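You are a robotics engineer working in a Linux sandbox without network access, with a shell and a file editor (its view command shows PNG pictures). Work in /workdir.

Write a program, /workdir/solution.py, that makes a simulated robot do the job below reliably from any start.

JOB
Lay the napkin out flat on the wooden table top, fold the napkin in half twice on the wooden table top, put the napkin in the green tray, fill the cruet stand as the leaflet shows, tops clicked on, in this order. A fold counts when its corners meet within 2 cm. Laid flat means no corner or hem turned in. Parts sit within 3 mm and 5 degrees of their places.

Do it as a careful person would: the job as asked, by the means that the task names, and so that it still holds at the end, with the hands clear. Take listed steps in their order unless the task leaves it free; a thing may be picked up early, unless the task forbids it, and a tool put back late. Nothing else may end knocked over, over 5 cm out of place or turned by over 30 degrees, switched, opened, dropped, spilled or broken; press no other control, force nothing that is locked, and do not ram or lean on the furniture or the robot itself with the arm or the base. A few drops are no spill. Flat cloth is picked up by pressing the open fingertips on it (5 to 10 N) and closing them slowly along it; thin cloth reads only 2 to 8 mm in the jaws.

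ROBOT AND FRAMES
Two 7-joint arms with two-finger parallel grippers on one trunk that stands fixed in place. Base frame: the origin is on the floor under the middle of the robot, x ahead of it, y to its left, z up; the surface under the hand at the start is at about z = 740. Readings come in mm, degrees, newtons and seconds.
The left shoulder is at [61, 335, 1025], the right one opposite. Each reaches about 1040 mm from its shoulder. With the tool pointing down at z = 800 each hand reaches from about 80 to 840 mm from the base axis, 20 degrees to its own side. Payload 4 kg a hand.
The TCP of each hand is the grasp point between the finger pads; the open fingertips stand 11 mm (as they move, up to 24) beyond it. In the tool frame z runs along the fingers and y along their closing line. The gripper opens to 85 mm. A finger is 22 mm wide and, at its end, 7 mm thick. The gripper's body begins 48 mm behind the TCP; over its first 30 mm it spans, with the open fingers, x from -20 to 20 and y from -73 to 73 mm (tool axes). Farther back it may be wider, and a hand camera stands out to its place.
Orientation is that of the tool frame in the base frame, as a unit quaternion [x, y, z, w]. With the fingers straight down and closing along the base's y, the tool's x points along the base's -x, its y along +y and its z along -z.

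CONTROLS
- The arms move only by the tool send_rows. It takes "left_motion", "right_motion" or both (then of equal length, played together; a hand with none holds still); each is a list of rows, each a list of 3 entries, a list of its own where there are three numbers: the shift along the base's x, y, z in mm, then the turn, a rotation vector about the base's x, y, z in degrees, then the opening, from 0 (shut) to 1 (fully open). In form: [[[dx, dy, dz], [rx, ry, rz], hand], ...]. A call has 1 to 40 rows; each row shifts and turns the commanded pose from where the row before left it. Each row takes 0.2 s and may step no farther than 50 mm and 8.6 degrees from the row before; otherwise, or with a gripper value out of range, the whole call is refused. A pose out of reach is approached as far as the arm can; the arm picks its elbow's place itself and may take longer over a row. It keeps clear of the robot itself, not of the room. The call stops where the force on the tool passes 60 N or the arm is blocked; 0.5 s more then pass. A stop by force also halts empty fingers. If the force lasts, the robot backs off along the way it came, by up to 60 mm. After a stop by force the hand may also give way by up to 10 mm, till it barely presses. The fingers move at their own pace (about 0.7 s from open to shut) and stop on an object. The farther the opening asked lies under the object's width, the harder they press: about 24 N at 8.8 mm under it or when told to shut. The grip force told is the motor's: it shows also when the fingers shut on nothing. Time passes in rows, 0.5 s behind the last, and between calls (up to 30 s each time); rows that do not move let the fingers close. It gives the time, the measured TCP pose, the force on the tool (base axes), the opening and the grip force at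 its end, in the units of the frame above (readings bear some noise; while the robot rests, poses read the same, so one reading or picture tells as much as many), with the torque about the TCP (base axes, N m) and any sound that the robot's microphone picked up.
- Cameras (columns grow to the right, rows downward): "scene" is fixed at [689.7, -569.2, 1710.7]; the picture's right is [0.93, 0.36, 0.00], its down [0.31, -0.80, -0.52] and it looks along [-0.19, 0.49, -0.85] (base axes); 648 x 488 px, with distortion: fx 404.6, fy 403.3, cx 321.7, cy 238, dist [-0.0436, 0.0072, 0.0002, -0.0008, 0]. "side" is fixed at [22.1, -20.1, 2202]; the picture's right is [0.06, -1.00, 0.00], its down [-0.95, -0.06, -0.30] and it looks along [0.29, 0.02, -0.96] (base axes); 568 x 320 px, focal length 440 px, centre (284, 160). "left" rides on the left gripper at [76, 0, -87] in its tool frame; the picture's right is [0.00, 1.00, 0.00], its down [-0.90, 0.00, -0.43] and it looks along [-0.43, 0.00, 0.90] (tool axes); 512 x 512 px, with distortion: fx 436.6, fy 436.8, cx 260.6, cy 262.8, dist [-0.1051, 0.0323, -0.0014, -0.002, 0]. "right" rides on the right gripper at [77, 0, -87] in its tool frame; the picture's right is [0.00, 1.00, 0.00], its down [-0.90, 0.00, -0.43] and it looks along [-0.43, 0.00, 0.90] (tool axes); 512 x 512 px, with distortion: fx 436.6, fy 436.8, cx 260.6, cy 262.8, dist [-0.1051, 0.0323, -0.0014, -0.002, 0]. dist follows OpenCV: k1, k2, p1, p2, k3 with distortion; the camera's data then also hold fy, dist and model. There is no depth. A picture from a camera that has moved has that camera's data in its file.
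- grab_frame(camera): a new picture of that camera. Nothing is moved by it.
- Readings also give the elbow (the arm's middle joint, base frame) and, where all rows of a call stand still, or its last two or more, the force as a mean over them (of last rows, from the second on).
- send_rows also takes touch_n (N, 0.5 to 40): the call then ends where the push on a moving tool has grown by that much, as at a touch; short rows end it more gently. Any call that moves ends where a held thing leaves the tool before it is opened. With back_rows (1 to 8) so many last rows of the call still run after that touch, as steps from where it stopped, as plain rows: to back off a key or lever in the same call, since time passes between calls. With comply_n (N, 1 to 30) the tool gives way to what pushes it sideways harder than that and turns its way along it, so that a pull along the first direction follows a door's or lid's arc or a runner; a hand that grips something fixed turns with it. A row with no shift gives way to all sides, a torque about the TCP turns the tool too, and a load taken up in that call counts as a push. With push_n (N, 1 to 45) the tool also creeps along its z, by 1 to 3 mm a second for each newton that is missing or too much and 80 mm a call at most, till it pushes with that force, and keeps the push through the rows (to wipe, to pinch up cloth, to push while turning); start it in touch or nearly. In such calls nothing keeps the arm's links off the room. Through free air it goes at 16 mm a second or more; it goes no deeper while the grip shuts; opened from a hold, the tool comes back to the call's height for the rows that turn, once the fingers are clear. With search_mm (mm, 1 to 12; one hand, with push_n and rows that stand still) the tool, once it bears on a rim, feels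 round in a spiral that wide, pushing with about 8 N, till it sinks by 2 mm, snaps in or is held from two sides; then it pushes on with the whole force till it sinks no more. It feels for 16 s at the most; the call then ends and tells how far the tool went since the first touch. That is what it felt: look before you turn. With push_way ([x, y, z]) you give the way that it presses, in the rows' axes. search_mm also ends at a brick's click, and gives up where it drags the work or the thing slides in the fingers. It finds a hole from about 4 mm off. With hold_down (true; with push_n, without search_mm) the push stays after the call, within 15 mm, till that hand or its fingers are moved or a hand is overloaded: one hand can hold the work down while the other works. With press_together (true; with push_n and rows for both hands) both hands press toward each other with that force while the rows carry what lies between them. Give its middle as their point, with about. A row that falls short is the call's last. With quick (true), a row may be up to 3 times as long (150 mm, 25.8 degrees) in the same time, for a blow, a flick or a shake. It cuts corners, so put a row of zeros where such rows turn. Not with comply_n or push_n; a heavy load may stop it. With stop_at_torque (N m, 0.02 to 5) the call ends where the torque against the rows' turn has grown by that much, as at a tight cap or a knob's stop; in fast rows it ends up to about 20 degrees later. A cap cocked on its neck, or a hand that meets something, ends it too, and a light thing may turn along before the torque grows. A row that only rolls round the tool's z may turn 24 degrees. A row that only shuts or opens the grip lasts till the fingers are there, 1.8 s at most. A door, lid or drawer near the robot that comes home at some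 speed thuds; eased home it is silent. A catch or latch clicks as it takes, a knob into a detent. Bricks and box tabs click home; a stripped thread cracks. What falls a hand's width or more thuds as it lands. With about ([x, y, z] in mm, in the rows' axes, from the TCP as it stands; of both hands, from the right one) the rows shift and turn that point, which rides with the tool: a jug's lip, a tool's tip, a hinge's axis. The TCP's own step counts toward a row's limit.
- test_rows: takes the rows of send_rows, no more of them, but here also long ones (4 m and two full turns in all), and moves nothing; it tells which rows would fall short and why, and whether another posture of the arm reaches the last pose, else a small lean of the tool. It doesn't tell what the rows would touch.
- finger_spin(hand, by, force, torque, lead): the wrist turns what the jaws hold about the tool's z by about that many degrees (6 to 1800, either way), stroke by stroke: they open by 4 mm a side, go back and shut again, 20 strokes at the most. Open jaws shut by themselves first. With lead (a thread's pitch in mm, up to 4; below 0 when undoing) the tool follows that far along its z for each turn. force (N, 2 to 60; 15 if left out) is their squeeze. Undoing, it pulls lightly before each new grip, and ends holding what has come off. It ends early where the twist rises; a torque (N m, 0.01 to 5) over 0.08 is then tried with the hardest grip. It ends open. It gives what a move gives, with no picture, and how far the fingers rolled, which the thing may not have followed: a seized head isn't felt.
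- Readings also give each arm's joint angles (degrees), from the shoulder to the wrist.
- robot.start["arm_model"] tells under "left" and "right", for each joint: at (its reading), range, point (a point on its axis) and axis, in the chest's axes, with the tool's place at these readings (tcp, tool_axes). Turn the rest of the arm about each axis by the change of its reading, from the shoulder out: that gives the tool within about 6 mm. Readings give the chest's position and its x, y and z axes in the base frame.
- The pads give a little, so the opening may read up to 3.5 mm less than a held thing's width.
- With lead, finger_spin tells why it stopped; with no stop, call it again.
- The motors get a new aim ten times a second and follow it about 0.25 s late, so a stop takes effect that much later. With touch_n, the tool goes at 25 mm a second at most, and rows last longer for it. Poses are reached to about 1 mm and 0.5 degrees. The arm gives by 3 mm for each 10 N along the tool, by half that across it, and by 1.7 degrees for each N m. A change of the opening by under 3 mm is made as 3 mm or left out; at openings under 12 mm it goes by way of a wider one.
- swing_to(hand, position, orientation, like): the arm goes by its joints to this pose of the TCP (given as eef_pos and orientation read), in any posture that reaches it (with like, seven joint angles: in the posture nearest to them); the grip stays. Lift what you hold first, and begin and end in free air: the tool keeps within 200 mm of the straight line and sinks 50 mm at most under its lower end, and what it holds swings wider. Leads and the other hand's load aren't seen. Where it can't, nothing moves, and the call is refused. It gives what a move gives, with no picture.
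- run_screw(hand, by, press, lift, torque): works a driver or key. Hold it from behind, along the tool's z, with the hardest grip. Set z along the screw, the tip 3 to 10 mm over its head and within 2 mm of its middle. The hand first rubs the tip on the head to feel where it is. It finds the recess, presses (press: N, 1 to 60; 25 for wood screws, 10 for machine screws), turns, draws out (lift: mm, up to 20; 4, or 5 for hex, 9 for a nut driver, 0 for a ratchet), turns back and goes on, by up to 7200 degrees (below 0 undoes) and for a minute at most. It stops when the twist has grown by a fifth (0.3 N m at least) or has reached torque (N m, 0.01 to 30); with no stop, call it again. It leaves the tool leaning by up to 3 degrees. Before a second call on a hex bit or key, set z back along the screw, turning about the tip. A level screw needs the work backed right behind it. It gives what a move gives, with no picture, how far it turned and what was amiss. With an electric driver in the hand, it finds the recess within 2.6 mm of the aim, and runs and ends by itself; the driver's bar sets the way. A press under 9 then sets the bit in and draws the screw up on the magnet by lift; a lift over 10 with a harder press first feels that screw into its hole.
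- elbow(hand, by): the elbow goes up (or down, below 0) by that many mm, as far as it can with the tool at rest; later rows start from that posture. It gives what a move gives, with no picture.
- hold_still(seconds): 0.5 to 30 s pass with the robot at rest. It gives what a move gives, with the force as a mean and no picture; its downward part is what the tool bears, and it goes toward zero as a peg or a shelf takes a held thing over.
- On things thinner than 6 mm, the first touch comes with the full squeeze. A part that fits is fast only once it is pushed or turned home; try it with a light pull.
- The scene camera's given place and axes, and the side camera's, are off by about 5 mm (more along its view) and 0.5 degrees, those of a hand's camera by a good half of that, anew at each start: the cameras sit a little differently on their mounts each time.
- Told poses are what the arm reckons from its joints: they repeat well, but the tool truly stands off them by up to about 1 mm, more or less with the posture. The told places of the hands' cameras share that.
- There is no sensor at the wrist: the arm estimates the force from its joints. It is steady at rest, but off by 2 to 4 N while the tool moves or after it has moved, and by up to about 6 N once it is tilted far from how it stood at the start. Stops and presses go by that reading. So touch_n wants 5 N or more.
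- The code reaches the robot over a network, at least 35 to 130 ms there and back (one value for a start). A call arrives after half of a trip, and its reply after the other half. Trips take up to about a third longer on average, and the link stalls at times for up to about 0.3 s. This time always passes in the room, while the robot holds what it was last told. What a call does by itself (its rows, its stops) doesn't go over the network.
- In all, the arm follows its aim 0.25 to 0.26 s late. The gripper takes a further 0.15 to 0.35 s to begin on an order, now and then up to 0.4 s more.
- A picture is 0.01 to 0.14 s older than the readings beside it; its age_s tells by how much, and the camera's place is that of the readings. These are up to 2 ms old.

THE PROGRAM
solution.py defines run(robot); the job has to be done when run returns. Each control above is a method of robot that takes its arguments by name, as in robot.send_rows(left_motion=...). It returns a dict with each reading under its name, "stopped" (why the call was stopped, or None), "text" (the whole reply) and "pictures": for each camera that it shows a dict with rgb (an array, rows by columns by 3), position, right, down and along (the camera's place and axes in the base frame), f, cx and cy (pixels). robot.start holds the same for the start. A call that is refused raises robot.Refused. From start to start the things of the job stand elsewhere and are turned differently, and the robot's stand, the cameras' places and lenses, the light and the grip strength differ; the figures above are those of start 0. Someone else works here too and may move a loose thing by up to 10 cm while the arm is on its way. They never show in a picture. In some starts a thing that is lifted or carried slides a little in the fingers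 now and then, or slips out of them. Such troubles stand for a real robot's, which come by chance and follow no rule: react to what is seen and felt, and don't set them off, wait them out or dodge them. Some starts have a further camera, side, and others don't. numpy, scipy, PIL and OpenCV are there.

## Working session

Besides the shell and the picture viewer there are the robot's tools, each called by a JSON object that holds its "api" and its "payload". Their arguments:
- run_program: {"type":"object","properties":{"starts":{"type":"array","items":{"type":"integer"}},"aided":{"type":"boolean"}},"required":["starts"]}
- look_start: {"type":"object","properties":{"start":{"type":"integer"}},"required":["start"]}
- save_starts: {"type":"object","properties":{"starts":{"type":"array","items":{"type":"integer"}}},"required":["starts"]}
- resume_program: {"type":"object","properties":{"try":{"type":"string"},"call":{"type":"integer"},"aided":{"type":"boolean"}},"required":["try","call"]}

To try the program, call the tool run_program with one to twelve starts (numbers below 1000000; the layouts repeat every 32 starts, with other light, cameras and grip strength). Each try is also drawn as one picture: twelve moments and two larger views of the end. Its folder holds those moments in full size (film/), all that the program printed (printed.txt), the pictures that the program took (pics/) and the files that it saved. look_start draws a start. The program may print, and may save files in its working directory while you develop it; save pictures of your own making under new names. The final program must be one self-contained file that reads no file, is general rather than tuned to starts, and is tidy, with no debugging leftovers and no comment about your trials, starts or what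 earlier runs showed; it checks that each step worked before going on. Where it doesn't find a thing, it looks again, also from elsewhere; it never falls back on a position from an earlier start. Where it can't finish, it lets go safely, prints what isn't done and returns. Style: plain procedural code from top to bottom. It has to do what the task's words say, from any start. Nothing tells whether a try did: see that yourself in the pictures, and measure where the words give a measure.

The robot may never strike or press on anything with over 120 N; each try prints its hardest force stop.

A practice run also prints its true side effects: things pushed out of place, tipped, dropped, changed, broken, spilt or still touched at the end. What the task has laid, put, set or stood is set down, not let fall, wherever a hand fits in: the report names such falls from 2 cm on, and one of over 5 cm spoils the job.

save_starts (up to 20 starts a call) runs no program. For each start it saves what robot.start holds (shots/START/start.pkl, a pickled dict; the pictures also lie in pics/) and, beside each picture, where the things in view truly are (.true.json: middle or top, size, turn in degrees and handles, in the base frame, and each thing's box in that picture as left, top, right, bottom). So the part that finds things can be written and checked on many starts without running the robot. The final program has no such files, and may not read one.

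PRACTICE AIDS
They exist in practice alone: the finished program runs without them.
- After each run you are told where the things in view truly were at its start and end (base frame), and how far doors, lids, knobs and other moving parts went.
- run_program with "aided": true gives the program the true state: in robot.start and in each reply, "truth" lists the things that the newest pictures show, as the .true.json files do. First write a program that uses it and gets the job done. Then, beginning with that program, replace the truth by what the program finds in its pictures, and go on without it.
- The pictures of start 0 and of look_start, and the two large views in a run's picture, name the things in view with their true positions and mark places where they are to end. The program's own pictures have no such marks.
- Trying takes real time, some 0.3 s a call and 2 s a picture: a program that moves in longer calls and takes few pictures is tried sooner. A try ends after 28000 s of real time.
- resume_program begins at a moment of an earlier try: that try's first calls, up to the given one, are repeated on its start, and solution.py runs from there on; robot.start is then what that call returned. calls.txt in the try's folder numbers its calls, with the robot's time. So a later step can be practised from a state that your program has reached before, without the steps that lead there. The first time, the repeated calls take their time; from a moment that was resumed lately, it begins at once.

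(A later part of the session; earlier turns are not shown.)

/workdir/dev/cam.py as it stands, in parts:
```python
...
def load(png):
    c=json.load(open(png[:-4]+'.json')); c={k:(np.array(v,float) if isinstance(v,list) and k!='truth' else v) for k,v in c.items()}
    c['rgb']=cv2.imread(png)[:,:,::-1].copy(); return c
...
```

```bash
cd /workdir && cat dev/p3_find.py dev/p4_survey.py
```

```text
# ---------------------------------------------------------------- finding things

def strokes(*lines):
    """Places (radius, height, angle) on a round part; in each line one or more of the three run over a range."""
    return np.vstack([np.column_stack([np.linspace(*np.broadcast_to(value, 2), count) for value in line])
                      for *line, count in lines])


# How round parts look. Angles count from the side that faces the camera. Rings and flanks are edges;
# a cue is to show on its first places and not on its second.
FRONT, ROUND = (-70, 70), (0, 337.5)
LOOKS = {
    "cruet": {"rings": strokes((22.7, 29, FRONT, 9), (22.7, 59, FRONT, 9), (20, 4, FRONT, 6), (8.8, 108, ROUND, 16)),
              "flanks": strokes((22.7, (31, 56), 90, 5), (9.2, (90, 106), 90, 4), (20, (8, 24), 90, 2)),
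              "label": (strokes((22.7, 32, FRONT, 7), (22.7, 56, FRONT, 7), (22.7, 44, (-80, 80), 5)),
                        strokes((22.7, 25, FRONT, 7), (22.7, 63, FRONT, 7), (25, (33, 54), 90, 3), (25, (33, 54), -90, 3)))},
    "shaker": {"rings": strokes((22.7, 27.5, FRONT, 9), (22.7, 45.5, FRONT, 9), (20, 4, FRONT, 6), (16.2, 72, ROUND, 16),
                                (18.5, 57, FRONT, 6)),
               "flanks": strokes((22.7, (29, 43), 90, 4), (18.8, (60, 70), 90, 2), (20, (8, 24), 90, 3)),
               "label": (strokes((22.7, 30, FRONT, 7), (22.7, 43, FRONT, 7)),
                         strokes((25, (28, 44), 90, 3), (25, (28, 44), -90, 3), (22.7, -2, FRONT, 5), (22, 73, (110, 250), 5))),
               "grey": (strokes((18.8, 66, (-50, 50), 5)), strokes((22.7, 12, (-50, 50), 5)))},
    "top": {"rings": strokes((22.5, 12, (100, 260), 10), (22.5, 0, FRONT, 6)),
            "flanks": strokes((22.5, (3, 10), 90, 2)),
            "hole": (strokes((11.3, 16, (0, 348.75), 32), (0.7, 16, (0, 315), 8)),
                     strokes((5.7, 16, ROUND, 16), (16.5, 16, ROUND, 16)))},
    "pourer": {"rings": strokes((13, 12, FRONT, 8), (13, 0, FRONT, 8)),
               "flanks": strokes((13, (2, 14), 90, 4), ((4.0, 2.3), (23, 39), 90, 7)),
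               "black": (strokes((13, 2, FRONT, 7), (13, 10, FRONT, 7)),
                         strokes((15, (2, 10), 90, 4), (15, (2, 10), -90, 4), (13, 14.5, FRONT, 7), (14, -2, FRONT, 7)))}}


def contrast(picture, name, sigma, inside, outside):
    layer = softened(picture, name, sigma)
    return sample(layer, project(picture, inside)).mean(-1) - sample(layer, project(picture, outside)).mean(-1)


def resting(kind, values):
    """Feet and axes of parts that rest with (x, y) under their grip height, tilted so much toward a heading."""
    xy, toward, tilt = values[:, :2], np.radians(values[:, 2]), np.radians(np.clip(values[:, 3], 0, 122))
    radius = SHAPES[kind][0][0]
    gap = board_distance(xy)
    standing = tilt < 0.8
    outward = np.arctan2(board_distance(xy + [0, 1]) - gap, board_distance(xy + [1, 0]) - gap)
    propped = np.arctan2(BOARD[2], gap + radius) * (gap > 0) * (gap < radius - 2)
    toward, tilt = np.where(standing, outward, toward), np.where(standing, propped, np.maximum(tilt, 1.57 if kind == "pourer" else 1.43))
    axes = np.column_stack([np.sin(tilt) * np.cos(toward), np.sin(tilt) * np.sin(toward), np.cos(tilt)])
    downhill = np.column_stack([np.cos(tilt) * np.cos(toward), np.cos(tilt) * np.sin(toward), -np.sin(tilt)])
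    feet = np.c_[xy, np.zeros(len(xy))] - axes * MIDDLE[kind]
    lowest = np.array([feet + axes * along + downhill * r for r, *ends in SHAPES[kind] for along in ends])
    floor = TABLE + BOARD[2] * (board_distance(lowest[..., :2]) < -2)
    feet[:, 2] += np.where(standing & (gap < 0), TABLE + BOARD[2] - feet[:, 2], (floor - lowest[..., 2]).max(0))
    return feet, axes


def part_match(picture, name, feet, axes, sigma):
    """How well parts in the given poses match a picture, and how much of each the picture has in view."""
    looks = LOOKS[KINDS[name]]
    sideways = np.cross(axes, picture["position"] - feet)
    sideways /= np.linalg.norm(sideways, axis=1, keepdims=True) + 1e-9
    frames = np.stack([np.cross(sideways, axes), sideways, axes], 1)

    from_below = ((picture["position"] - feet) * axes).sum(1) < 0

    def placed(places):
        radius, angle = places[:, 0], np.radians(places[:, 2])
        front = radius * np.cos(angle) * np.where(from_below[:, None] & (places[:, 1] <= 0), -1, 1)
        return feet[:, None] + np.stack(np.broadcast_arrays(front, radius * np.sin(angle), places[:, 1]), -1) @ frames

    rings, flanks = looks["rings"], np.vstack([looks["flanks"], looks["flanks"] * [1, 1, -1]])
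    points = placed(np.vstack([rings, flanks]))
    tangents = placed(np.vstack([rings + [0, 0, 3], flanks + [0, 1, 0]])) - points
    match = edge_match(picture, points, tangents, sigma).mean(1)
    for key, weight in (("label", 0.6), ("grey", 0.15), ("hole", 1.5), ("black", 0.6)):
        if key in looks:
            match += weight * contrast(picture, name if key == "label" else key, sigma / 2, *map(placed, looks[key]))
    return match, sample(picture["clear"], project(picture, points)).mean(1) ** 4


def over_views(matches):
    """One score from the matches in several pictures, each counted as far as it has the thing in view."""
    match, weight = np.array(matches).transpose(1, 0, 2)
    return (match * weight).sum(0) / (weight.sum(0) + 0.15)


def on_table(points):
    """Whether points lie on the free table top, in front of the leaflet or beside it."""
    table = box_distance(points[..., :2] - state["board"]["foot"][:2] - TABLE_MIDDLE, TABLE_SIZE / 2) < 0
    behind = local(state["leaflet"], points)
    return table & ((behind[..., 0] < 0) | (np.abs(behind[..., 1]) > LEAFLET_WIDTH / 2))


def likely_places(picture, name):
    """Places on the table where the cue of a part is strongest."""
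    kind = KINDS[name]
    size = int(radius_of(name) * picture["f"] / (picture["position"][2] - TABLE)) | 1
    layer = softened(picture, {"top": "hole", "pourer": "black"}.get(kind, name), 1.0) * picture["clear"]
    layer = cv2.blur(cv2.blur(layer, (size, size)), (size, size))
    rows, columns = np.nonzero((layer == cv2.dilate(layer, np.ones((size, size)))) & (layer > 0.02))
    order = np.argsort(-layer[rows, columns])
    places = on_level(picture, np.vstack([np.c_[columns, rows][order], [0, 0]]), TABLE + 4 + MIDDLE[kind])[:-1]
    free = on_table(places)
    if kind in ("top", "pourer"):
        free &= sample(softened(picture, "checks", 3.0), project(picture, places)) < 0.3
        return list(places[free][:8, :2])
    return [place + depth * unit(place - picture["position"][:2]) for place in places[free][:3, :2] for depth in (0, 20)]


def find_part(pictures, name, places, avoid=()):
    """The best pose of a part near any of the places, clear of those to avoid, with its score."""
    kind = KINDS[name]
    tilts = {"top": [], "pourer": [90, 114]}.get(kind, [90])
    poses = [(0, 0)] + [(toward, tilt) for tilt in tilts for toward in range(0, 360, 20)]

    def score(values, sigma):
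        feet, axes = resting(kind, values)
        marks = over_views([part_match(picture, name, feet, axes, sigma) for picture in pictures])
        for place, radius in avoid:
            marks -= np.linalg.norm(values[:, :2] - place[:2], axis=1) < radius
        return marks

    around = np.mgrid[-2:3, -2:3].reshape(2, -1).T * radius_of(name) / 4
    places = [place for index, place in enumerate(places) if all(distance(place, other) > 7 for other in places[:index])]
    if not places:
        return []
    guesses = np.array([[(*(place + offset), *pose) for offset in around for pose in poses] for place in places])
    rough = score(guesses.reshape(-1, 4), 2.0).reshape(len(places), -1)
    spread = [2.5, 2.5, 8, 5 if kind == "pourer" else 1]
    fits = [best_fit(score, guesses[index][np.argsort(-rough[index])[:30]], spread) for index in np.argsort(-rough.max(1))[:4]]
    fits.sort(key=lambda fit: -fit[1])
    feet, axes = resting(kind, np.array([values for values, _ in fits]))
    return [{"foot": foot, "axis": axis, "score": mark} for foot, axis, (_, mark) in zip(feet, axes, fits)]


def outline(half_x, half_y, z, count=10):
    """Points round a level rectangle and the tangents there."""
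    along = np.linspace(-0.9, 0.9, count)[:, None]
    sides = [([half_x * sign, 0, z] + along * [0, half_y, 0], [0, 1, 0]) for sign in (1, -1)]
    sides += [([0, half_y * sign, z] + along * [half_x, 0, 0], [1, 0, 0]) for sign in (1, -1)]
    return np.vstack([points for points, _ in sides]), np.repeat([tangent for _, tangent in sides], count, axis=0)


def circles(centres, radius, z, count=16):
    spokes = np.c_[direction(np.arange(count) * 360 / count).T, np.zeros(count)]
    return (np.vstack([at_height(centre, z) + radius * spokes for centre in centres]),
            np.tile(np.cross(UP, spokes), (len(centres), 1)))


def find_flat(pictures, edges, guesses, spread, colour=None, level=lambda xy: TABLE):
    """The foot and yaw of a level thing with these edges (points, tangents, the way to its coloured side)."""
    def score(values, sigma):
        frames = turn(np.outer(values[:, 2], -UP))
        points = np.c_[values[:, :2], np.zeros(len(values)) + level(values[:, :2])][:, None] + edges[0] @ frames
        matches = []
        for picture in pictures:
            pixels = project(picture, points)
            match = edge_match(picture, points, edges[1] @ frames, sigma)
            clear = sample(picture["clear"], pixels) * (1 - sample(softened(picture, "checks", 3.0), pixels))
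            if colour:
                inside, outside = (sample(softened(picture, colour, sigma), project(picture, points + side * edges[2] @ frames))
                                   for side in (sigma + 1, -sigma - 1))
                match += inside - outside
            matches.append((match * clear, clear))
        match, clear = np.sum(matches, axis=0)
        return (match / (clear + 0.2)).mean(1)

    values, mark = best_fit(score, guesses, spread)
    return {"foot": at_height(values, level(values[:2])), "yaw": values[2], "score": mark}


def grid_about(point, reach, step, yaws):
    offsets = np.arange(-(reach // step) * step, reach + 1, step)
    return np.array([(point[0] + x, point[1] + y, yaw) for x in offsets for y in offsets for yaw in yaws])


def inward(points, tangents):
    across = np.cross(UP, tangents)
    return -across * np.sign((across * points).sum(1, keepdims=True))


def plan_view(pictures, name, middle, reach, z, cell):
    """A cue as seen from straight above, and the places of its cells."""
    offsets = np.arange(-reach, reach + 1, cell)
    places = np.stack(np.meshgrid(middle[0] + offsets, middle[1] + offsets, [z], indexing="ij"), -1)[:, :, 0]
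    pixels = [project(picture, places) for picture in pictures]
    clear = [sample(picture["clear"], pixel) for picture, pixel in zip(pictures, pixels)]
    total = sum(sample(softened(picture, name, 1.0), pixel) * seen for picture, pixel, seen in zip(pictures, pixels, clear))
    return total / (sum(clear) + 1e-3), places


def find_patch(pictures, colour, size, z, near, reach, yaws):
    """A level rectangle of one colour on the wood, within reach of a point."""
    layer, places = plan_view(pictures, colour, near, reach + 250, z, 5)
    inner, outer = (ndimage.uniform_filter(layer, (size[:2] + margin) // 5) for margin in (0, 60))
    fit = (2.2 * inner - 1.5 * outer) * (np.abs(places[..., :2] - near).max(-1) <= reach)
    middle = places.reshape(-1, 3)[np.argmax(fit)]
    edges = outline(size[0] / 2, size[1] / 2, z - TABLE)
    return find_flat(pictures, (*edges, inward(*edges)), grid_about(middle, 25, 5, yaws), [3, 3, 1.5], colour)


def find_leaflet(pictures):
    lean = np.array([np.sin(np.radians(LEAFLET_LEAN)), 0, np.cos(np.radians(LEAFLET_LEAN))])
    marks = [((0, y, 2), (0, 1, 0), (1, 0, 0)) for y in np.linspace(-200, 200, 20)]
    marks += [(lean * up + [0, side * LEAFLET_WIDTH / 2, 0], lean, (0, -side, 0)) for side in (1, -1) for up in range(10, 110, 15)]
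    guesses = grid_about(state["board"]["foot"] + [215, 205, 0], 64, 8, range(-16, 17, 4))
    return find_flat(pictures, np.array(marks, float).transpose(1, 0, 2), guesses, [4, 4, 1.5], "grey")


def stand_level(xy):
    """The height of the stand's foot, on the board, propped on its edge or on the table."""
    return TABLE + np.interp(board_distance(xy), [0, 65, 75], [BOARD[2], BOARD[2] / 2, 0])


def find_stand(pictures, guesses):
    wells = circles(np.mgrid[-1:2:2, -1:2:2].reshape(2, -1).T * WELL_SPACING / 2, WELL_RADIUS, STAND[2])
    edges = [np.vstack(pair) for pair in zip(outline(STAND[0] / 2, STAND[1] / 2, STAND[2], 8), wells)]
    return find_flat(pictures, edges, guesses, [3, 3, 2], level=stand_level)


def search_stand(pictures):
    brown, places = plan_view(pictures, "stand", state["board"]["foot"], 450, TABLE + STAND[2], 6)
    checks = plan_view(pictures, "checks", state["board"]["foot"], 450, TABLE + STAND[2], 6)[0]
    share = ndimage.uniform_filter(brown * (checks < 0.2) * on_table(places), 18)
    peaks = (share == ndimage.maximum_filter(share, 15)) & (share > 0.5 * share.max())
    return max((find_stand(pictures, grid_about(place, 42, 7, range(0, 90, 9))) for place in places[peaks][:4]),
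               key=lambda stand: stand["score"])


# ---------------------------------------------------------------- keeping track of things

# The least score at which a thing counts as seen.
SURE = {"cruet": 0.4, "shaker": 0.42, "top": 0.62, "pourer": 0.5, "stand": 0.16}
# Places over the table, from the board's middle, from which the right camera looks for things.
VIEWPOINTS = [(40, -220), (40, 120), (-90, -60), (190, -120), (-90, -330), (20, 330), (190, -380)]
REST = {"left": np.array([480.0, 400.0, 1050.0]), "right": np.array([480.0, -430.0, 1050.0])}


def rest(hand):
    state["grip"][hand] = FULL_OPENING
    travel(hand, REST[hand], tool_axes(0.0))
    if reading(hand, "joint angles")[1] < 0 and position(hand)[2] > 1000:
        pose = {"position": REST[hand].tolist(), "orientation": Rotation.from_matrix(tool_axes(0.0)).as_quat().tolist()}
        state["reply"] = state["robot"].swing_to(hand=hand, **pose, like=[0, 20, 0, 80, 0, 80, 0])


def view_from(hand, xy, away=490.0, yaw=None):
    """A picture of a place on the table, from as nearly straight above as the arm allows."""
    state["grip"][hand] = FULL_OPENING
    outward = direction(bearing(hand, xy))
    for tilt in sorted(range(-45, 46, 5), key=abs):
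        camera = at_height(xy + outward * away * np.sin(np.radians(tilt)), TABLE + away * np.cos(np.radians(tilt)))
        pose = looking_down(camera, heading(outward) if yaw is None else yaw, -outward * tilt)
        if comfortable(hand, *pose) and hand_room([pose], FULL_OPENING) > 20 and not travel(hand, *pose):
            break
    return look(hand)


def look_closely(point, yaw, ignore=(), load=None):
    """A picture of a point from the nearest that has room, with the camera on the side `yaw` if it can be."""
    poses = []
    for swing in sorted(range(-180, 180, 30), key=abs):
        for away in (170, 230):
            axes = tool_axes(yaw + swing)
            for _ in range(3):
                axes = eased("right", point - axes @ [-40, 0, away], axes)[1]
            pose = point - axes @ [-40, 0, away], axes
            if comfortable("right", *pose):
                poses.append((min(hand_room([pose], state["grip"]["right"], ignore, load), 20), pose))
    for _, pose in sorted(poses, key=lambda entry: -entry[0])[:6]:
        stopped = travel("right", *pose, ignore=ignore, load=load)
        if stopped != OUT_OF_REACH:
            if stopped and load is not None:
                raise Lost
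            return look("right")
    raise Unfinished("a thing lies out of the right hand's reach")


def sightings(pictures, name):
    """The places where the pictures show a loose part of this name's kind, the surest first."""
    places = [middle_of(name)[:2]] if name in state else []
    places += [place for picture in pictures for place in likely_places(picture, name)]
    avoid = [(state["stand"]["foot"], STAND[0] / 2)] if "stand" in state else []
    found = []
    for part in find_part(pictures, name, places, avoid):
        part["middle"] = part["foot"] + part["axis"] * MIDDLE[KINDS[name]]
        if part["score"] > SURE[KINDS[name]] and all(distance(part["middle"], other["middle"]) > 16 for other in found):
            found.append(part)
    return found


def twin_of(name):
    return next((other for other in KINDS if other != name and KINDS[other] == KINDS[name] and name.split()[1] == other.split()[1]
                 and KINDS[name] in ("top", "pourer")), None)


def note_parts(pictures):
    """Notes where the pictures show the parts that are still loose."""
    loose = [name for name in KINDS if name not in state["placed"]]
    for name in loose:
        twins = [other for other in loose if other in (name, twin_of(name))]
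        if name == twins[0]:
            found = sightings(pictures, name)
            for other in twins:
                state.pop(other, None)
            state.update(zip(twins, found))


def note_stand(stand):
    """Keeps the count of the wells as the stand is seen anew."""
    if "stand" in state:
        stand["yaw"] = state["stand"]["yaw"] + wrap(stand["yaw"] - state["stand"]["yaw"], 90)
    state["stand"] = stand
    for name in state["placed"]:
        state[name] = {"foot": seat_of(name), "axis": UP}


def survey(wanted=(), pictures=()):
    """Looks over the table, and on from other places as long as a wanted thing is missing."""
    pictures = list(pictures)
    for count, offset in enumerate(VIEWPOINTS, 1):
        pictures.append(view_from("right", state["board"]["foot"][:2] + offset))
        if count >= 2:
            stand = search_stand(pictures)
            if stand["score"] > SURE["stand"]:
                note_stand(stand)
            note_parts(pictures)
            if all(name in state for name in wanted):
                return pictures
    raise Unfinished("not found: " + ", ".join(name for name in wanted if name not in state))


def first_look():
    """Finds the board, the tray and the leaflet from high above, then all the loose things."""
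    follow(path_to({"left": (np.array([450.0, 200.0, 1200.0]), tool_axes(bearing("left", [450, 200]))),
                    "right": (np.array([450.0, -450.0, 1200.0]), tool_axes(bearing("right", [450, -450])))}))
    for hand in HANDS:
        raise_elbow(hand)
    pictures = []
    for x, left, right in ((570, 130, -500), (600, 230, -380), (570, 40, -600)):
        follow(path_to({"left": looking_down(np.array([x, left, 1400.0])), "right": looking_down(np.array([x, right, 1400.0]))}))
        pictures += [look(hand) for hand in HANDS]
        state["board"] = find_patch(pictures, "grey", BOARD, TABLE + BOARD[2], np.array([500, -375]), 200, (-4, 0, 4))
        near = state["board"]["foot"][:2] + [-80, 610]
        state["tray"] = find_patch(pictures, "tray", TRAY, TABLE + TRAY[2] - 2, near, 150, range(-30, 31, 5))
        state["leaflet"] = find_leaflet(pictures)
        if all(state[name]["score"] > 0.45 for name in ("board", "tray", "leaflet")):
            break
    else:
        raise Unfinished("the board, the tray or the leaflet was not found")
    rest("left")
    survey((), pictures)


def locate(name, yaw):
    """Fixes the place of a loose part from close by; searches for it if it is no longer where it was."""
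    state["grip"]["right"] = FULL_OPENING
    for _ in range(5):
        if name not in state:
            survey([name])
        expected, twin = middle_of(name), twin_of(name)
        found = sightings([look_closely(expected, yaw)], name)
        if twin in state and len(found) == 1 and distance(found[0]["middle"], middle_of(twin)) < 12 < distance(found[0]["middle"], expected):
            found = []
        if not found:
            del state[name]
            continue
        found.sort(key=lambda part: distance(part["middle"], expected))
        state[name] = found[0]
        if len(found) > 1 and twin and twin not in state["placed"]:
            state[twin] = found[1]
        if distance(found[0]["middle"], expected) < 35:
            return
    raise Unfinished(f"the {name} was not found")


def locate_stand(yaw, ignore=(), load=None):
    """Fixes the stand's place from close by; with a load in the hand it only notes a clear change."""
    for _ in range(4):
        expected = state["stand"]
        pictures = [look_closely(expected["foot"] + UP * (STAND[2] + 40 * bool(state["placed"])), yaw, ignore, load)]
        stand = find_stand(pictures, grid_about(expected["foot"], 8, 4, expected["yaw"] + np.arange(-4, 5, 4)))
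        wider = find_stand(pictures, grid_about(expected["foot"], 112, 7, range(0, 90, 9))) if stand["score"] < 0.22 else stand
        if wider["score"] > max(stand["score"] + 0.05, SURE["stand"]):
            note_stand(wider)
        elif stand["score"] > SURE["stand"] or load is not None:
            if load is None:
                note_stand(stand)
            return
        else:
            survey()
            yaw += 60
    raise Unfinished("the stand was not found")
```

```bash
cd /workdir && cat dev/p5_parts.py; ls runs; ls runs/025_start66; cat runs/025_start66/log.txt | cut -c1-220
```

```text
# ---------------------------------------------------------------- handling the parts

# The leaflet, seen from above: oil, cheese, chili and vinegar stand anticlockwise in the wells.
WELLS = {"oil cruet": 0, "cheese shaker": 1, "chili shaker": 2, "vinegar cruet": 3}
CAPS = {"first pourer": "oil cruet", "second pourer": "vinegar cruet", "first top": "cheese shaker", "second top": "chili shaker"}
# Where the fingers cross a part's axis, how far their tips pass it, and how deep the part goes into its place.
GRIP = {"cruet": (56.0, 10.0), "shaker": (46.0, 10.0), "pourer": (9.0, 7.0), "top": (8.0, 5.5)}
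SINKS = {"cruet": 21.0, "shaker": 21.0, "pourer": 10.0, "top": 10.0}


def seat_of(name):
    """Where the foot of a part belongs."""
    if name in CAPS:
        return seat_of(CAPS[name]) + UP * (height_of(CAPS[name]) - SINKS[KINDS[name]])
    stand = state["stand"]
    well = stand["foot"][:2] + direction(stand["yaw"] + 45 + 90 * WELLS[name]) * WELL_SPACING / np.sqrt(2)
    return at_height(well, stand["foot"][2] + STAND[2] - SINKS[KINDS[name]])


def tilt_of(axis):
    return np.degrees(np.arccos(np.clip(axis[2], -1, 1)))


def ways_to_take(axis, to_set_upright):
    """Orientations of the hand that close squarely on a part, with how awkward each is."""
    toward, tilt = heading(axis), tilt_of(axis)
    if tilt < 45:
        tipped = turn(unit(np.cross(UP, axis)) * tilt)
        return [(abs(pitch) / 2, tipped @ tool_axes(yaw, direction(yaw) * pitch))
                for yaw in range(0, 360, 15) for pitch in (0, 10, -10, 20, -20, 30, -30)]
    if to_set_upright:
        return [((tilt - lean) / 15, tool_axes(yaw, -direction(toward) * lean))
                for yaw in (toward, toward + 180) for lean in (0, 15, 30, 45, 60) if tilt - lean < 100]
    return [(abs(pitch) / 6 + abs(roll) / 2, turn(axis * roll) @ tool_axes(yaw, direction(yaw) * pitch))
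            for yaw in (toward, toward + 180) for pitch in (0, 15, -15, 30, -30) for roll in (0, 8, -8, 16, -16)]


def as_held(name, part, point, axes):
    """A part in the frame of the hand that has closed on it, with balls that cover it."""
    foot, axis = (part["foot"] - point) @ axes * [1, 0, 1], unit(part["axis"] @ axes * [1, 0, 1])
    load = [(*(foot + axis * along), radius) for radius, low, high in SHAPES[KINDS[name]]
            for along in np.linspace(low + min(radius, high - low) / 2, high - 3, 4)]
    return {"name": name, "foot": foot, "axis": axis, "load": np.array(load)}


def pose_to_put(held, foot, yaw, lying=False):
    """The hand's pose that has the held part's foot at a point, upright or lying."""
    pitch = np.degrees(np.arctan2(held["axis"][0], -held["axis"][2]))
    axes = tool_axes(yaw, direction(yaw) * (pitch - lying * np.copysign(90, pitch)))
    return foot - axes @ held["foot"], axes


def yaws_to_seat(held):
    """The yaws at which the hand has room to set the held part in its place, the best first."""
    name, plans = held["name"], []
    for yaw in range(0, 360, 15):
        point, axes = pose_to_put(held, seat_of(name), yaw)
        poses = [(point + UP * up, axes) for up in (0, 30, 70)]
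        if all(comfortable("right", *pose) for pose in poses):
            room = hand_room(poses, 2 * radius_of(name) + 12, [name, CAPS.get(name)])
            plans += [(abs(wrap(yaw - bearing("right", point))) / 40 - min(room, 12), yaw)] * (room > 0)
    return [yaw for _, yaw in sorted(plans)]


def plan_grasps(name, part, to_set_upright):
    """Poses and openings that take a part, those with the most room about first."""
    along, past = GRIP[KINDS[name]]
    width = 2 * radius_of(name)
    to_turn_up = to_set_upright and tilt_of(part["axis"]) > 45
    plans = []
    for awkward, axes in ways_to_take(part["axis"], to_set_upright):
        point = part["foot"] + part["axis"] * along + axes[:, 2] * (past - fingertip_reach(width))
        if not comfortable("right", point, axes) or to_turn_up and len(yaws_to_seat(as_held(name, part, point, axes))) < 2:
            continue
        swing = abs(wrap(yaw_and_lean(axes)[0] - bearing("right", point)))
        options = []
        for spare in (22, 11):
            lift = max(2.0 - min(floor_room(point, axes, width), floor_room(point, axes, width + spare)), 0)
            poses = [eased("right", point + UP * (lift + up), axes) for up in (0, 20, 50, 100)]
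            room = hand_room(poses, width + spare, [name])
            if room > (2 if to_turn_up else -3) and lift < 9:
                options.append((awkward + swing / 40 + 1.5 * lift - min(room, 10) - spare / 4, poses[0], width + spare))
        plans += sorted(options, key=lambda plan: plan[0])[:1]
    return [plan[1:] for plan in sorted(plans, key=lambda plan: plan[0])]


def take(name, to_set_upright):
    """Closes the hand on a part and lifts it a little. Returns how it sits in the hand, or None if it is not to be had."""
    part = state[name]
    top = max(part["foot"][2], (part["foot"] + part["axis"] * height_of(name))[2]) + radius_of(name) * np.hypot(*part["axis"][:2])
    for (point, axes), width in plan_grasps(name, part, to_set_upright)[:6]:
        state["grip"]["right"] = width
        above = eased("right", at_height(point, max(top + 36, point[2] + 25)), axes)
        if not travel("right", *above) and in_reach(path_to({"right": (point, axes)})):
            break
    else:
        return None
    if move("right", point + UP * 14, axes, speed=10) or move("right", point, axes, speed=5, touch_n=9):
        if position("right")[2] > point[2] + 3:
            raise Lost
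    set_grip(["right"], [0])
    if not -(11 if KINDS[name] == "pourer" else 4.5) < opening("right") - 2 * radius_of(name) < 2.5:
        raise Lost
    held = state["held"] = as_held(name, part, position("right"), orientation("right"))
    carry_on(shift(["right"], UP * 18, 8))
    return held


def carry_on(stopped):
    """Ends the carrying of a thing that is no longer in the hand, or has run into something."""
    if stopped or opening("right") < 12:
        raise Lost


def let_go(held):
    del state["held"]
    set_grip(["right"], [2 * radius_of(held["name"]) + 12])
    withdraw("right", 55)


def put_down(held, point, axes):
    """Sets the held part down with the hand at a pose; False if the arm cannot get there."""
    name = held["name"]
    stopped = travel("right", point + UP * 18, axes, 35, [name], held["load"])
    if stopped == OUT_OF_REACH:
        return False
    carry_on(stopped)
    move("right", point - UP * 7, speed=4, touch_n=6)
    point, axes = position("right"), orientation("right")
    state[name] = {"foot": point + axes @ held["foot"], "axis": axes @ held["axis"]}
    let_go(held)
    return True


def set_aside(held, clear_of_work=None):
    """Puts the held part down in a free place: a bottle upright if the grip allows it, else as it was taken."""
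    name = held["name"]
    lying = tilt_of(state[name]["axis"]) > 45 and (name in CAPS or held["axis"][2] > -0.8)
    radius = height_of(name) / 2 + 8 if lying else radius_of(name)
    for spot in free_spots(middle_of(name), radius, [name], clear_of_work and clear_of_work + radius)[:400:4]:
        for yaw in yaw_and_lean(orientation("right"))[0] + np.array([0, 45, -45, 90, -90]):
            axis = pose_to_put(held, spot, yaw, lying)[1] @ held["axis"]
            pose = pose_to_put(held, spot + lying * (UP * radius_of(name) - axis * height_of(name) / 2), yaw, lying)
            if comfortable("right", *pose) and hand_room([pose], 2 * radius_of(name) + 12, [name]) > 5 and put_down(held, *pose):
                return
    raise Unfinished(f"there is no free place for the {name}")


def lay_ready(held):
    """Lays the held part where, and the way round that, the hand can take it to set it upright."""
    name = held["name"]
    for spot in free_spots(state["board"]["foot"] + [-20, 230, 0], height_of(name) / 2 + 8, [name])[:600:20]:
        for toward in sorted(range(-180, 180, 20), key=lambda toward: abs(wrap(toward - bearing("right", spot) + 100))):
            axis = at_height(direction(toward), 0)
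            part = {"foot": spot + UP * radius_of(name) - axis * height_of(name) / 2, "axis": axis}
            pose = pose_to_put(held, part["foot"], toward + 180 * (held["axis"][0] < 0), lying=True)
            if comfortable("right", *pose) and len(plan_grasps(name, part, True)) > 1 and put_down(held, *pose):
                return
    set_aside(held)
    raise Unfinished(f"there is no room to set the {name} upright")


def pick_up(name, to_set_upright):
    """Takes a loose part; one that lies badly for being set upright is first laid ready."""
    for _ in range(3):
        if name not in state:
            survey([name])
        plans = plan_grasps(name, state[name], False)
        locate(name, yaw_and_lean(plans[0][0][1])[0] if plans else bearing("right", middle_of(name)))
        held = take(name, to_set_upright)
        if held:
            return held
        held = to_set_upright and tilt_of(state[name]["axis"]) > 45 and take(name, False)
        if not held:
            break
        lay_ready(held)
    raise Unfinished(f"the hand cannot get at the {name}")


def foot_height(held):
    return (position("right") + orientation("right") @ held["foot"])[2]


def hover_over_seat(held, offset):
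    """Brings the held part just over its place. Returns the hand's yaw there, or None."""
    name = held["name"]
    for yaw in yaws_to_seat(held)[:6]:
        entry = seat_of(name) + offset + UP * SINKS[KINDS[name]]
        stopped = travel("right", *pose_to_put(held, entry + UP * 28, yaw), 30, [name], held["load"])
        if stopped != OUT_OF_REACH:
            carry_on(stopped)
            if in_reach(path_to({"right": pose_to_put(held, seat_of(name), yaw)})):
                carry_on(move("right", *pose_to_put(held, entry + UP * 8, yaw), speed=10))
                return yaw
    return None


def fit_in(held):
    """Lowers the held part into its well or onto its bottle; it lets go only when the part is in."""
    name = held["name"]
    sinks = SINKS[KINDS[name]]
    for attempt in range(3):
        locate_stand((yaws_to_seat(held) + [0])[0], [name], held["load"])
        seat, offset = seat_of(name), at_height(direction(180 * attempt) * 2.5 * (attempt > 0), 0)
        yaw = hover_over_seat(held, offset)
        if yaw is None:
            break
        move("right", *pose_to_put(held, seat + offset - UP * 5, yaw), speed=4, touch_n=7)
        if foot_height(held) > seat[2] + 0.25 * sinks and opening("right") > 12:
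            set_grip(["right"], [state["grip"]["right"]] * 5, push_n=10, search_mm=5, push_way=[0, 0, -1])
        carry_on(None)
        if -4 < foot_height(held) - seat[2] < 0.35 * sinks:
            return let_go(held)
        carry_on(shift(["right"], UP * 40, 10))
    raise Lost


def press_home(name):
    """Presses a pourer or top with the fingertips until it clicks."""
    seat, clicks = seat_of(name), state["clicks"]
    point = seat + UP * (SHAPES[KINDS[name]][0][2] + fingertip_reach(14))
    options = [eased("right", point, tool_axes(yaw))[1] for yaw in bearing("right", seat) + np.arange(-90, 91, 15)]
    options.sort(key=lambda axes: -hand_room([(point, axes)], 14, [name, CAPS[name]]))
    state["grip"]["right"] = 14.0
    if all(travel("right", point + UP * 40, axes) for axes in options):
        raise Unfinished(f"the hand cannot get at the {name} to press it on")
    move("right", point + UP * 8, speed=10)
    move("right", point - UP * 5, speed=4, touch_n=6)
    for force in (25, 35, 44):
        if state["clicks"] == clicks and abs(position("right")[2] - point[2]) < 16:
            set_grip(["right"], [14] * 6, push_n=force)
    withdraw("right", 55)


def recover():
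    """After a miss or a slip: sets down what the hand still has, lifts it and looks over the table anew."""
    if "held" in state and abs(opening("right") - 2 * radius_of(state["held"]["name"])) < 10:
        try:
            set_aside(state["held"])
        except (Lost, Unfinished):
            shift(["right"], UP * (TABLE + 20 - position("right")[2]), 5, touch_n=6)
    state.pop("held", None)
    set_grip(["right"], [min(max(opening("right") + 12, 50), FULL_OPENING)])
    withdraw("right", 60, 15)
    state["reply"] = state["robot"].hold_still(seconds=1.5)
    survey()


def persist(step, *arguments):
    for _ in range(5):
        try:
            return step(*arguments)
        except Lost:
            recover()
    raise Unfinished(f"{step.__name__.replace('_', ' ')} failed again and again")


def mount(name):
    held = pick_up(name, True)
    clicks = state["clicks"]
    fit_in(held)
    state["placed"].append(name)
    state[name] = {"foot": seat_of(name), "axis": UP}
    if name in CAPS and state["clicks"] == clicks:
        press_home(name)
    locate_stand(yaw_and_lean(orientation("right"))[0])


def in_work_area(name):
    part = state[name]
    ends = np.array([part["foot"], part["foot"] + part["axis"] * height_of(name)])
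    return outside_work_area(ends[:, :2]).min() < radius_of(name) + (45 if ends[:, 2].max() > TABLE + 60 else 12)


def park_part(name):
    if name in state and in_work_area(name):
        set_aside(pick_up(name, False), 50)


def stand_is_parked():
    stand = state["stand"]
    corners = stand["foot"][:2] + direction(stand["yaw"] + 45 + np.arange(4) * 90).T * STAND[0] / np.sqrt(2)
    level = board_distance(stand["foot"][:2]) < -25 or board_distance(corners).min() > 2 and board_distance(stand["foot"][:2]) > 68
    return level and outside_work_area(corners).min() > 5 and 355 < distance(stand["foot"], SHOULDER["right"]) < 560


def park_stand():
    """Takes the stand by two opposite wells and sets it level, clear of the work area."""
    for _ in range(3):
        point = state["stand"]["foot"] + UP * 31
        poses = [eased("right", point, tool_axes(state["stand"]["yaw"] + 45 + 90 * quarter)) for quarter in range(4)]
        poses = [pose for pose in poses if comfortable("right", *pose)]
        axes = max(poses, key=lambda pose: min(hand_room([pose], FULL_OPENING, ["stand"]), 12)
                   - abs(wrap(yaw_and_lean(pose[1])[0] - bearing("right", point))) / 40)[1]
        state["grip"]["right"] = FULL_OPENING
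        locate_stand(yaw_and_lean(axes)[0])
        if stand_is_parked():
            return
        stand = state["stand"]
        yaw = stand["yaw"] + 45 + 90 * round((yaw_and_lean(axes)[0] - stand["yaw"] - 45) / 90)
        point, axes = eased("right", stand["foot"] + UP * 31, tool_axes(yaw))
        point = at_height(point - 20 * axes[:, 2], point[2])
        if travel("right", point + UP * 35, axes):
            raise Lost
        move("right", point + UP * 12, speed=10)
        move("right", point, speed=5, touch_n=8)
        if position("right")[2] > point[2] + 4:
            raise Lost
        set_grip(["right"], [0])
        if abs(opening("right") - 50.5) > 4:
            raise Lost
        hold = position("right")[2] - stand["foot"][2]
        load = np.array([(x, y, hold - 16, 15) for x in range(-80, 81, 16) for y in range(-80, 81, 16) if abs(x) + abs(y) <= 80], float)
        carry_on(shift(["right"], UP * 16, 8))
        for spot in free_spots(stand["foot"], 94, ["stand"], 105)[:200:20]:
            if travel("right", spot + UP * (hold + 16), axes, 20, ["stand"], load) != OUT_OF_REACH:
                break
        shift(["right"], UP * (TABLE + hold - 8 - position("right")[2]), 4, touch_n=6)
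        stand["foot"] = position("right") - UP * hold
        set_grip(["right"], [62])
        withdraw("right", 50)
    raise Unfinished("the stand could not be set aside")


def fill_stand():
    """The leaflet's order: cruets, shakers, pourers, tops."""
    survey()
    persist(park_stand)
    for name in KINDS:
        persist(mount, name)
003_start0
004_start0
005_start0
006_start1
006_start13
006_start4
006_start6
007_start2
008_start2
009_start2
010_start2
011_start2
012_start2
013_start2
014_start2
015_start2
016_start2
017_start2
018_start2
019_start2
020_start0
020_start1
020_start15
020_start16
020_start17
020_start20
020_start26
020_start4
020_start5
020_start6
020_start8
020_start9
021_start32
021_start39
021_start41
021_start46
021_start49
021_start53
021_start55
021_start56
021_start58
021_start63
022_start34
023_start32
023_start36
023_start41
023_start46
023_start49
023_start53
023_start56
023_start58
024_start64
024_start66
025_start66
calls.txt
film
film.png
joints.txt
log.txt
n001.png
n009.png
n017.png
n025.png
pics
printed.txt
solution.py
x001_see_napkin.json
x001_see_napkin.png
x002_pinch-left.json
x002_pinch-left.png
x003_pinch-right.json
x003_pinch-right.png
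x004_pinch-scene.json
x004_pinch-scene.png
x005_hang-scene.json
x005_hang-scene.png
x006_laid-left.json
x006_laid-left.png
x007_laid-right.json
x007_laid-right.png
x008_laid-scene.json
x008_laid-scene.png
x009_see_napkin.json
x009_see_napkin.png
x010_pinch-left.json
x010_pinch-left.png
x011_pinch-right.json
x011_pinch-right.png
x012_pinch-scene.json
x012_pinch-scene.png
x013_hang-scene.json
x013_hang-scene.png
x014_laid-left.json
x014_laid-left.png
x015_laid-right.json
x015_laid-right.png
x016_laid-scene.json
x016_laid-scene.png
x017_see_napkin.json
x017_see_napkin.png
x018_pinch-left.json
x018_pinch-left.png
x019_pinch-right.json
x019_pinch-right.png
x020_pinch-scene.json
x020_pinch-scene.png
x021_hang-scene.json
x021_hang-scene.png
x022_laid-left.json
x022_laid-left.png
x023_laid-right.json
x023_laid-right.png
x024_laid-scene.json
x024_laid-scene.png
x025_see_napkin.json
x025_see_napkin.png
  SEE n001.png 0.96  st6 sides [306. 305. 313. 303.] z [1. 1. 1. 9.] top 749.0 mid [ 457. -102.]
fold_first {} c3 t277
    c6 t284 l[318.2 -92.7 769. ] F[1. 0. 1.] o38.1 r[ 595.  -104.9  769.2] F[ 0. -0. -0.] o38.1 {'touch_n': 12}   
    c7 t286 l[318.4 -93.2 763.9] F[ 0. -0.  7.] o38.4 r[ 595.6 -104.8  764.6] F[-3. -0.  9.] o38.1 {'push_n': 8}   
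    c8 t289 l[319.5 -93.6 765.4] F[1. 1. 7.] o2.0 r[ 597.  -104.3  766.1] F[2. 0. 6.] o2.0 {'push_n': 7}   
  pinch True 38 l yaw -3 lean 0 o2.0 r yaw -3 lean 0 o2.0
  PEEK pinch x004 [[305, 45, 1], [302, -232, 1], [612, -244, 1], [614, 30, 9]] top 763.0 [2.0, 2.0]
  PEEK hang x005 [[301, -225, 31], [313, -238, 22], [618, -243, 21], [612, -229, 27]] top 919.0 [2.0, 2.0]
  laid [ 462. -240.] [462.  24.] span 283 l o2.0 err 1 r o2.0 err 1
  PEEK laid x008 [[304, -110, 1], [308, -112, 2], [620, -118, 6], [613, -115, 1]] top 760.0 [2.0, 2.0]
  SEE n009.png 0.5 gaps 6,8 st7 sides [317. 157. 317. 153.] z [1. 1. 6. 1.] top 755.0 mid [462. -40.]
fold_second  c26 t308
    c29 t315 l[461.7  15.5 769.5] F[-2. -0. -0.] o40.0 r[ 462.  -100.9  771.9] F[-0. -1.  1.] o40.0 {'touch_n': 12}   
    c30 t317 l[462.4  14.8 763.8] F[-2.  2.  8.] o40.3 r[462.5 -98.5 766.5] F[-1. -3.  5.] o40.3 {'push_n': 8}   
    c31 t325 l[462.9  13.3 765.5] F[-2.  1.  6.] o2.0 r[463.9 -97.8 768. ] F[ 0. -1.  7.] o2.0 {'push_n': 7}   
  pinch True 40 l yaw 90 lean 0 o2.0 r yaw -90 lean 12 o2.0
  PEEK pinch x012 [[312, -104, 1], [321, -109, 2], [601, -118, 4], [602, -113, 1]] top 764.0 [2.0, 2.0]
  PEEK hang x013 [[312, -17, 1], [307, -111, 27], [313, -116, 26], [394, 29, 1]] top 921.0 [2.0, 2.0]
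  laid [317. -40.] [587. -40.] span 113 l o2.0 err 2 r o2.0 err 2
  PEEK laid x016 [[375, 59, 1], [446, -113, 2], [452, -121, 1], [450, 57, 1]] top 768.0 [2.0, 2.0]
  SEE n017.png 0.35  st34 sides [144. 164. 222. 252.] z [1. 2. 1. 1.] top 770.0 mid [509. -20.]
put_in_tray  c49 t344
    c52 t352 l[590.3  35.8 774.2] F[-1. -1.  1.] o44.5 r[607.1 -98.4 774.7] F[0. 0. 0.] o44.0 {'touch_n': 12}   
    c53 t354 l[591.2  32.  767.2] F[-2.  5.  7.] o44.8 r[607.5 -96.  766.8] F[ 0. -1.  8.] o44.5 {'push_n': 8}   
    c54 t356 l[569.   27.4 767. ] F[ 1. -1.  3.] o2.0 r[585.6 -97.5 767.2] F[3. 0. 4.] o2.0 {'push_n': 7}   
  pinch True 44 l yaw 97 lean 25 o2.0 r yaw 97 lean 14 o2.0
  PEEK pinch x020 [[366, 59, 1], [440, -120, 2], [444, -127, 1], [441, 57, 1]] top 769.0 [2.0, 2.0]
  PEEK hang x021 [[164, 330, 22], [191, 144, 76], [200, 140, 74], [198, 323, 20]] top 970.0 [2.0, 2.0]
  laid [206. 219.] [401. 219.] span 120 l o2.0 err 1 r o2.0 err 1
  PEEK laid x024 [[207, 344, 13], [260, 141, 8], [262, 137, 6], [214, 344, 8]] top 779.0 [2.0, 2.0]
  SEE n025.png 0.35 gaps 4,8 st22 sides [144. 165. 211. 251.] z [13.  8.  6.  8.] top 778.0 mid [331. 237.]
tray (np.False_, None)
DONE job t378 real 389
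```

```bash
cd /workdir && cat dev/mont.py; python3 dev/mont.py view/a.png 4 0.8 runs/025_start66/x009_see_napkin.png runs/025_start66/x010_pinch-left.png runs/025_start66/x011_pinch-right.png runs/025_start66/x013_hang-scene.png runs/025_start66/x006_laid-left.png runs/025_start66/x007_laid-right.png runs/025_start66/x017_see_napkin.png runs/025_start66/x025_see_napkin.png; ls view
```

```text
import sys, cv2, numpy as np
def mont(files, cols, scale=1.0, out='view/m.png', labels=None):
    ims=[]
    for i,f in enumerate(files):
        im=cv2.imread(f) if isinstance(f,str) else f.copy()
        if im is None: im=np.zeros((100,100,3),np.uint8)
        if scale!=1: im=cv2.resize(im,None,fx=scale,fy=scale,interpolation=cv2.INTER_AREA if scale<1 else cv2.INTER_CUBIC)
        lab=labels[i] if labels else (f[-32:] if isinstance(f,str) else str(i))
        cv2.putText(im,str(lab),(3,14),0,0.45,(0,255,255),1)
        ims.append(im)
    h=max(i.shape[0] for i in ims); w=max(i.shape[1] for i in ims)
    rows=(len(ims)+cols-1)//cols
    M=np.zeros((rows*h,cols*w,3),np.uint8)
    for i,im in enumerate(ims):
        M[(i//cols)*h:(i//cols)*h+im.shape[0],(i%cols)*w:(i%cols)*w+im.shape[1]]=im
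    cv2.imwrite(out,M)
if __name__=='__main__':
    mont(sys.argv[4:],int(sys.argv[2]),float(sys.argv[3]),sys.argv[1])
a.png
b.png
m.png
m_cruet.png
m_pourer.png
m_shaker.png
m_top.png
```

View /workdir/view/a.png

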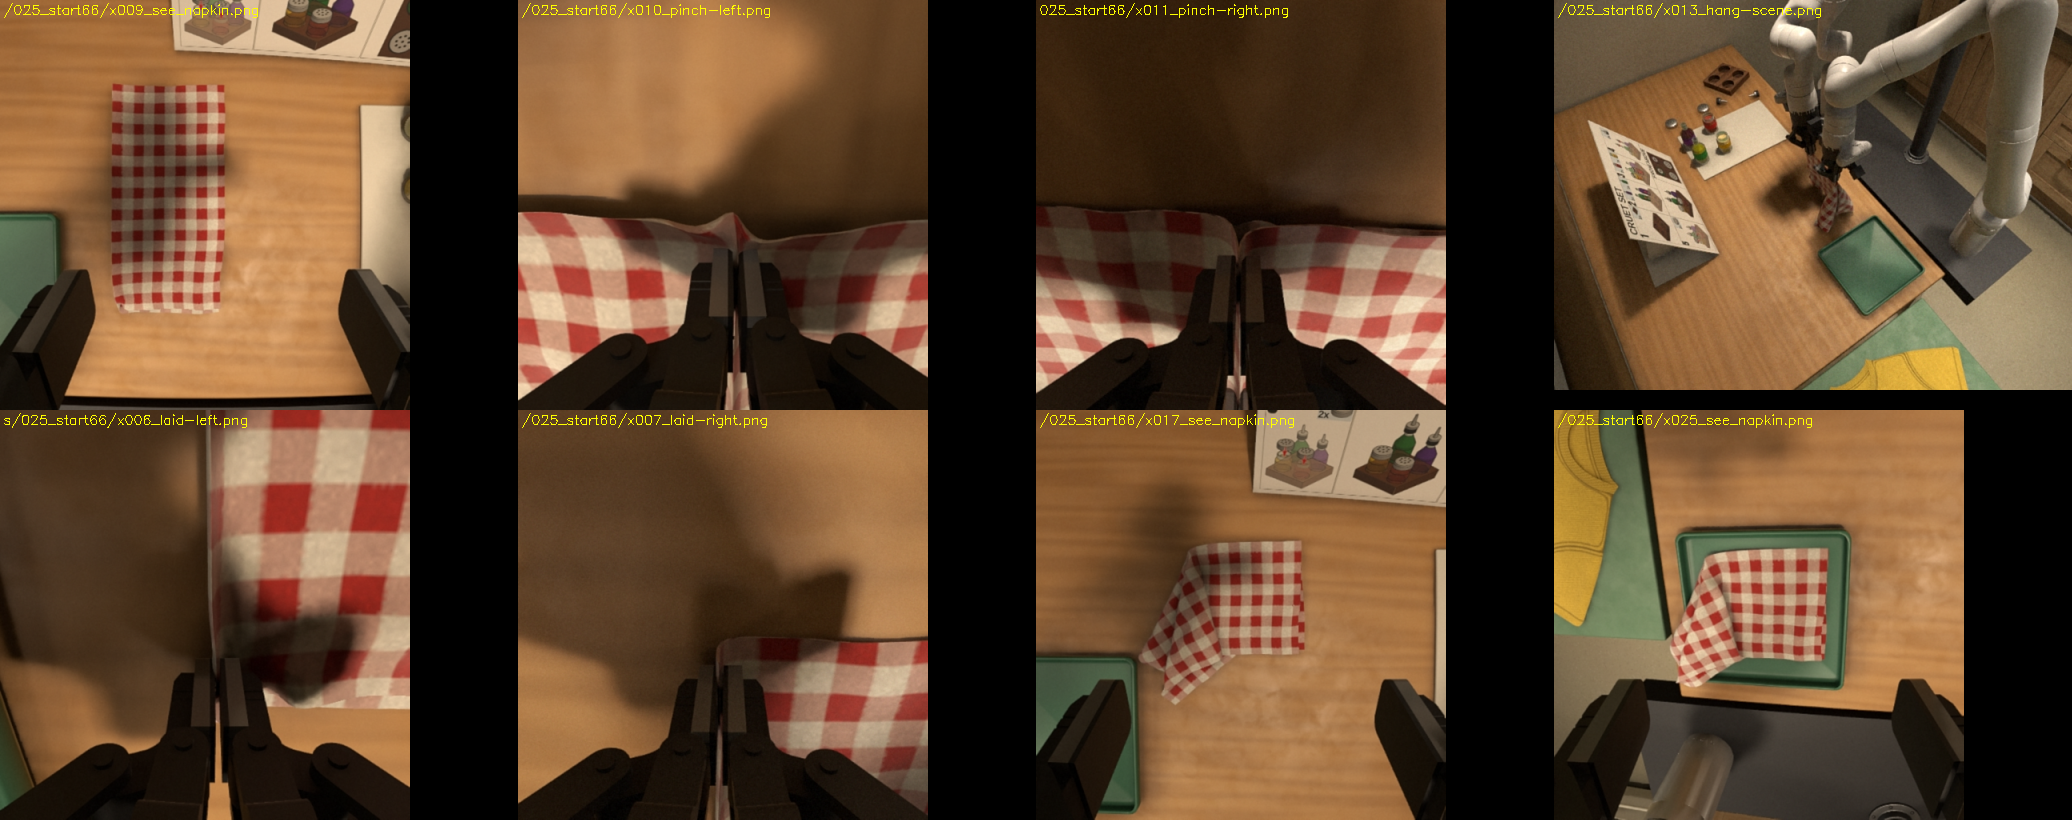

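```bash
cd /workdir && sed -n 188,202p runs/025_start66/calls.txt | cut -c1-150; python3 - <<'E'
import json
d=json.load(open('runs/025_start66/x009_see_napkin.json'))
for t in d['truth']:
    if t['name']=='napkin': print(t)
E
```

```text
188 299.4 s send_rows
189 299.4 s grab_frame
190 299.5 s grab_frame
191 299.6 s grab_frame
192 301.2 s send_rows
193 302.5 s send_rows
194 302.6 s test_rows
195 305.6 s send_rows
196 305.6 s test_rows
197 307.6 s send_rows
198 307.7 s grab_frame
199 308.1 s test_rows
200 312.2 s send_rows
201 314.7 s send_rows
202 316.6 s send_rows
{'name': 'napkin', 'centre': [462.0, -41.0, 743.0], 'corners': [[303.0, 29.0, 745.0], [304.0, -110.0, 741.0], [620.0, -118.0, 746.0], [622.0, 37.0, 751.0]], 'top_z': 755.0, 'own_corners': [[304.0, -110.0, 741.0], [309.0, -113.0, 741.0], [620.0, -118.0, 746.0], [613.0, -115.0, 741.0]], 'lies_open': 0.5}
```

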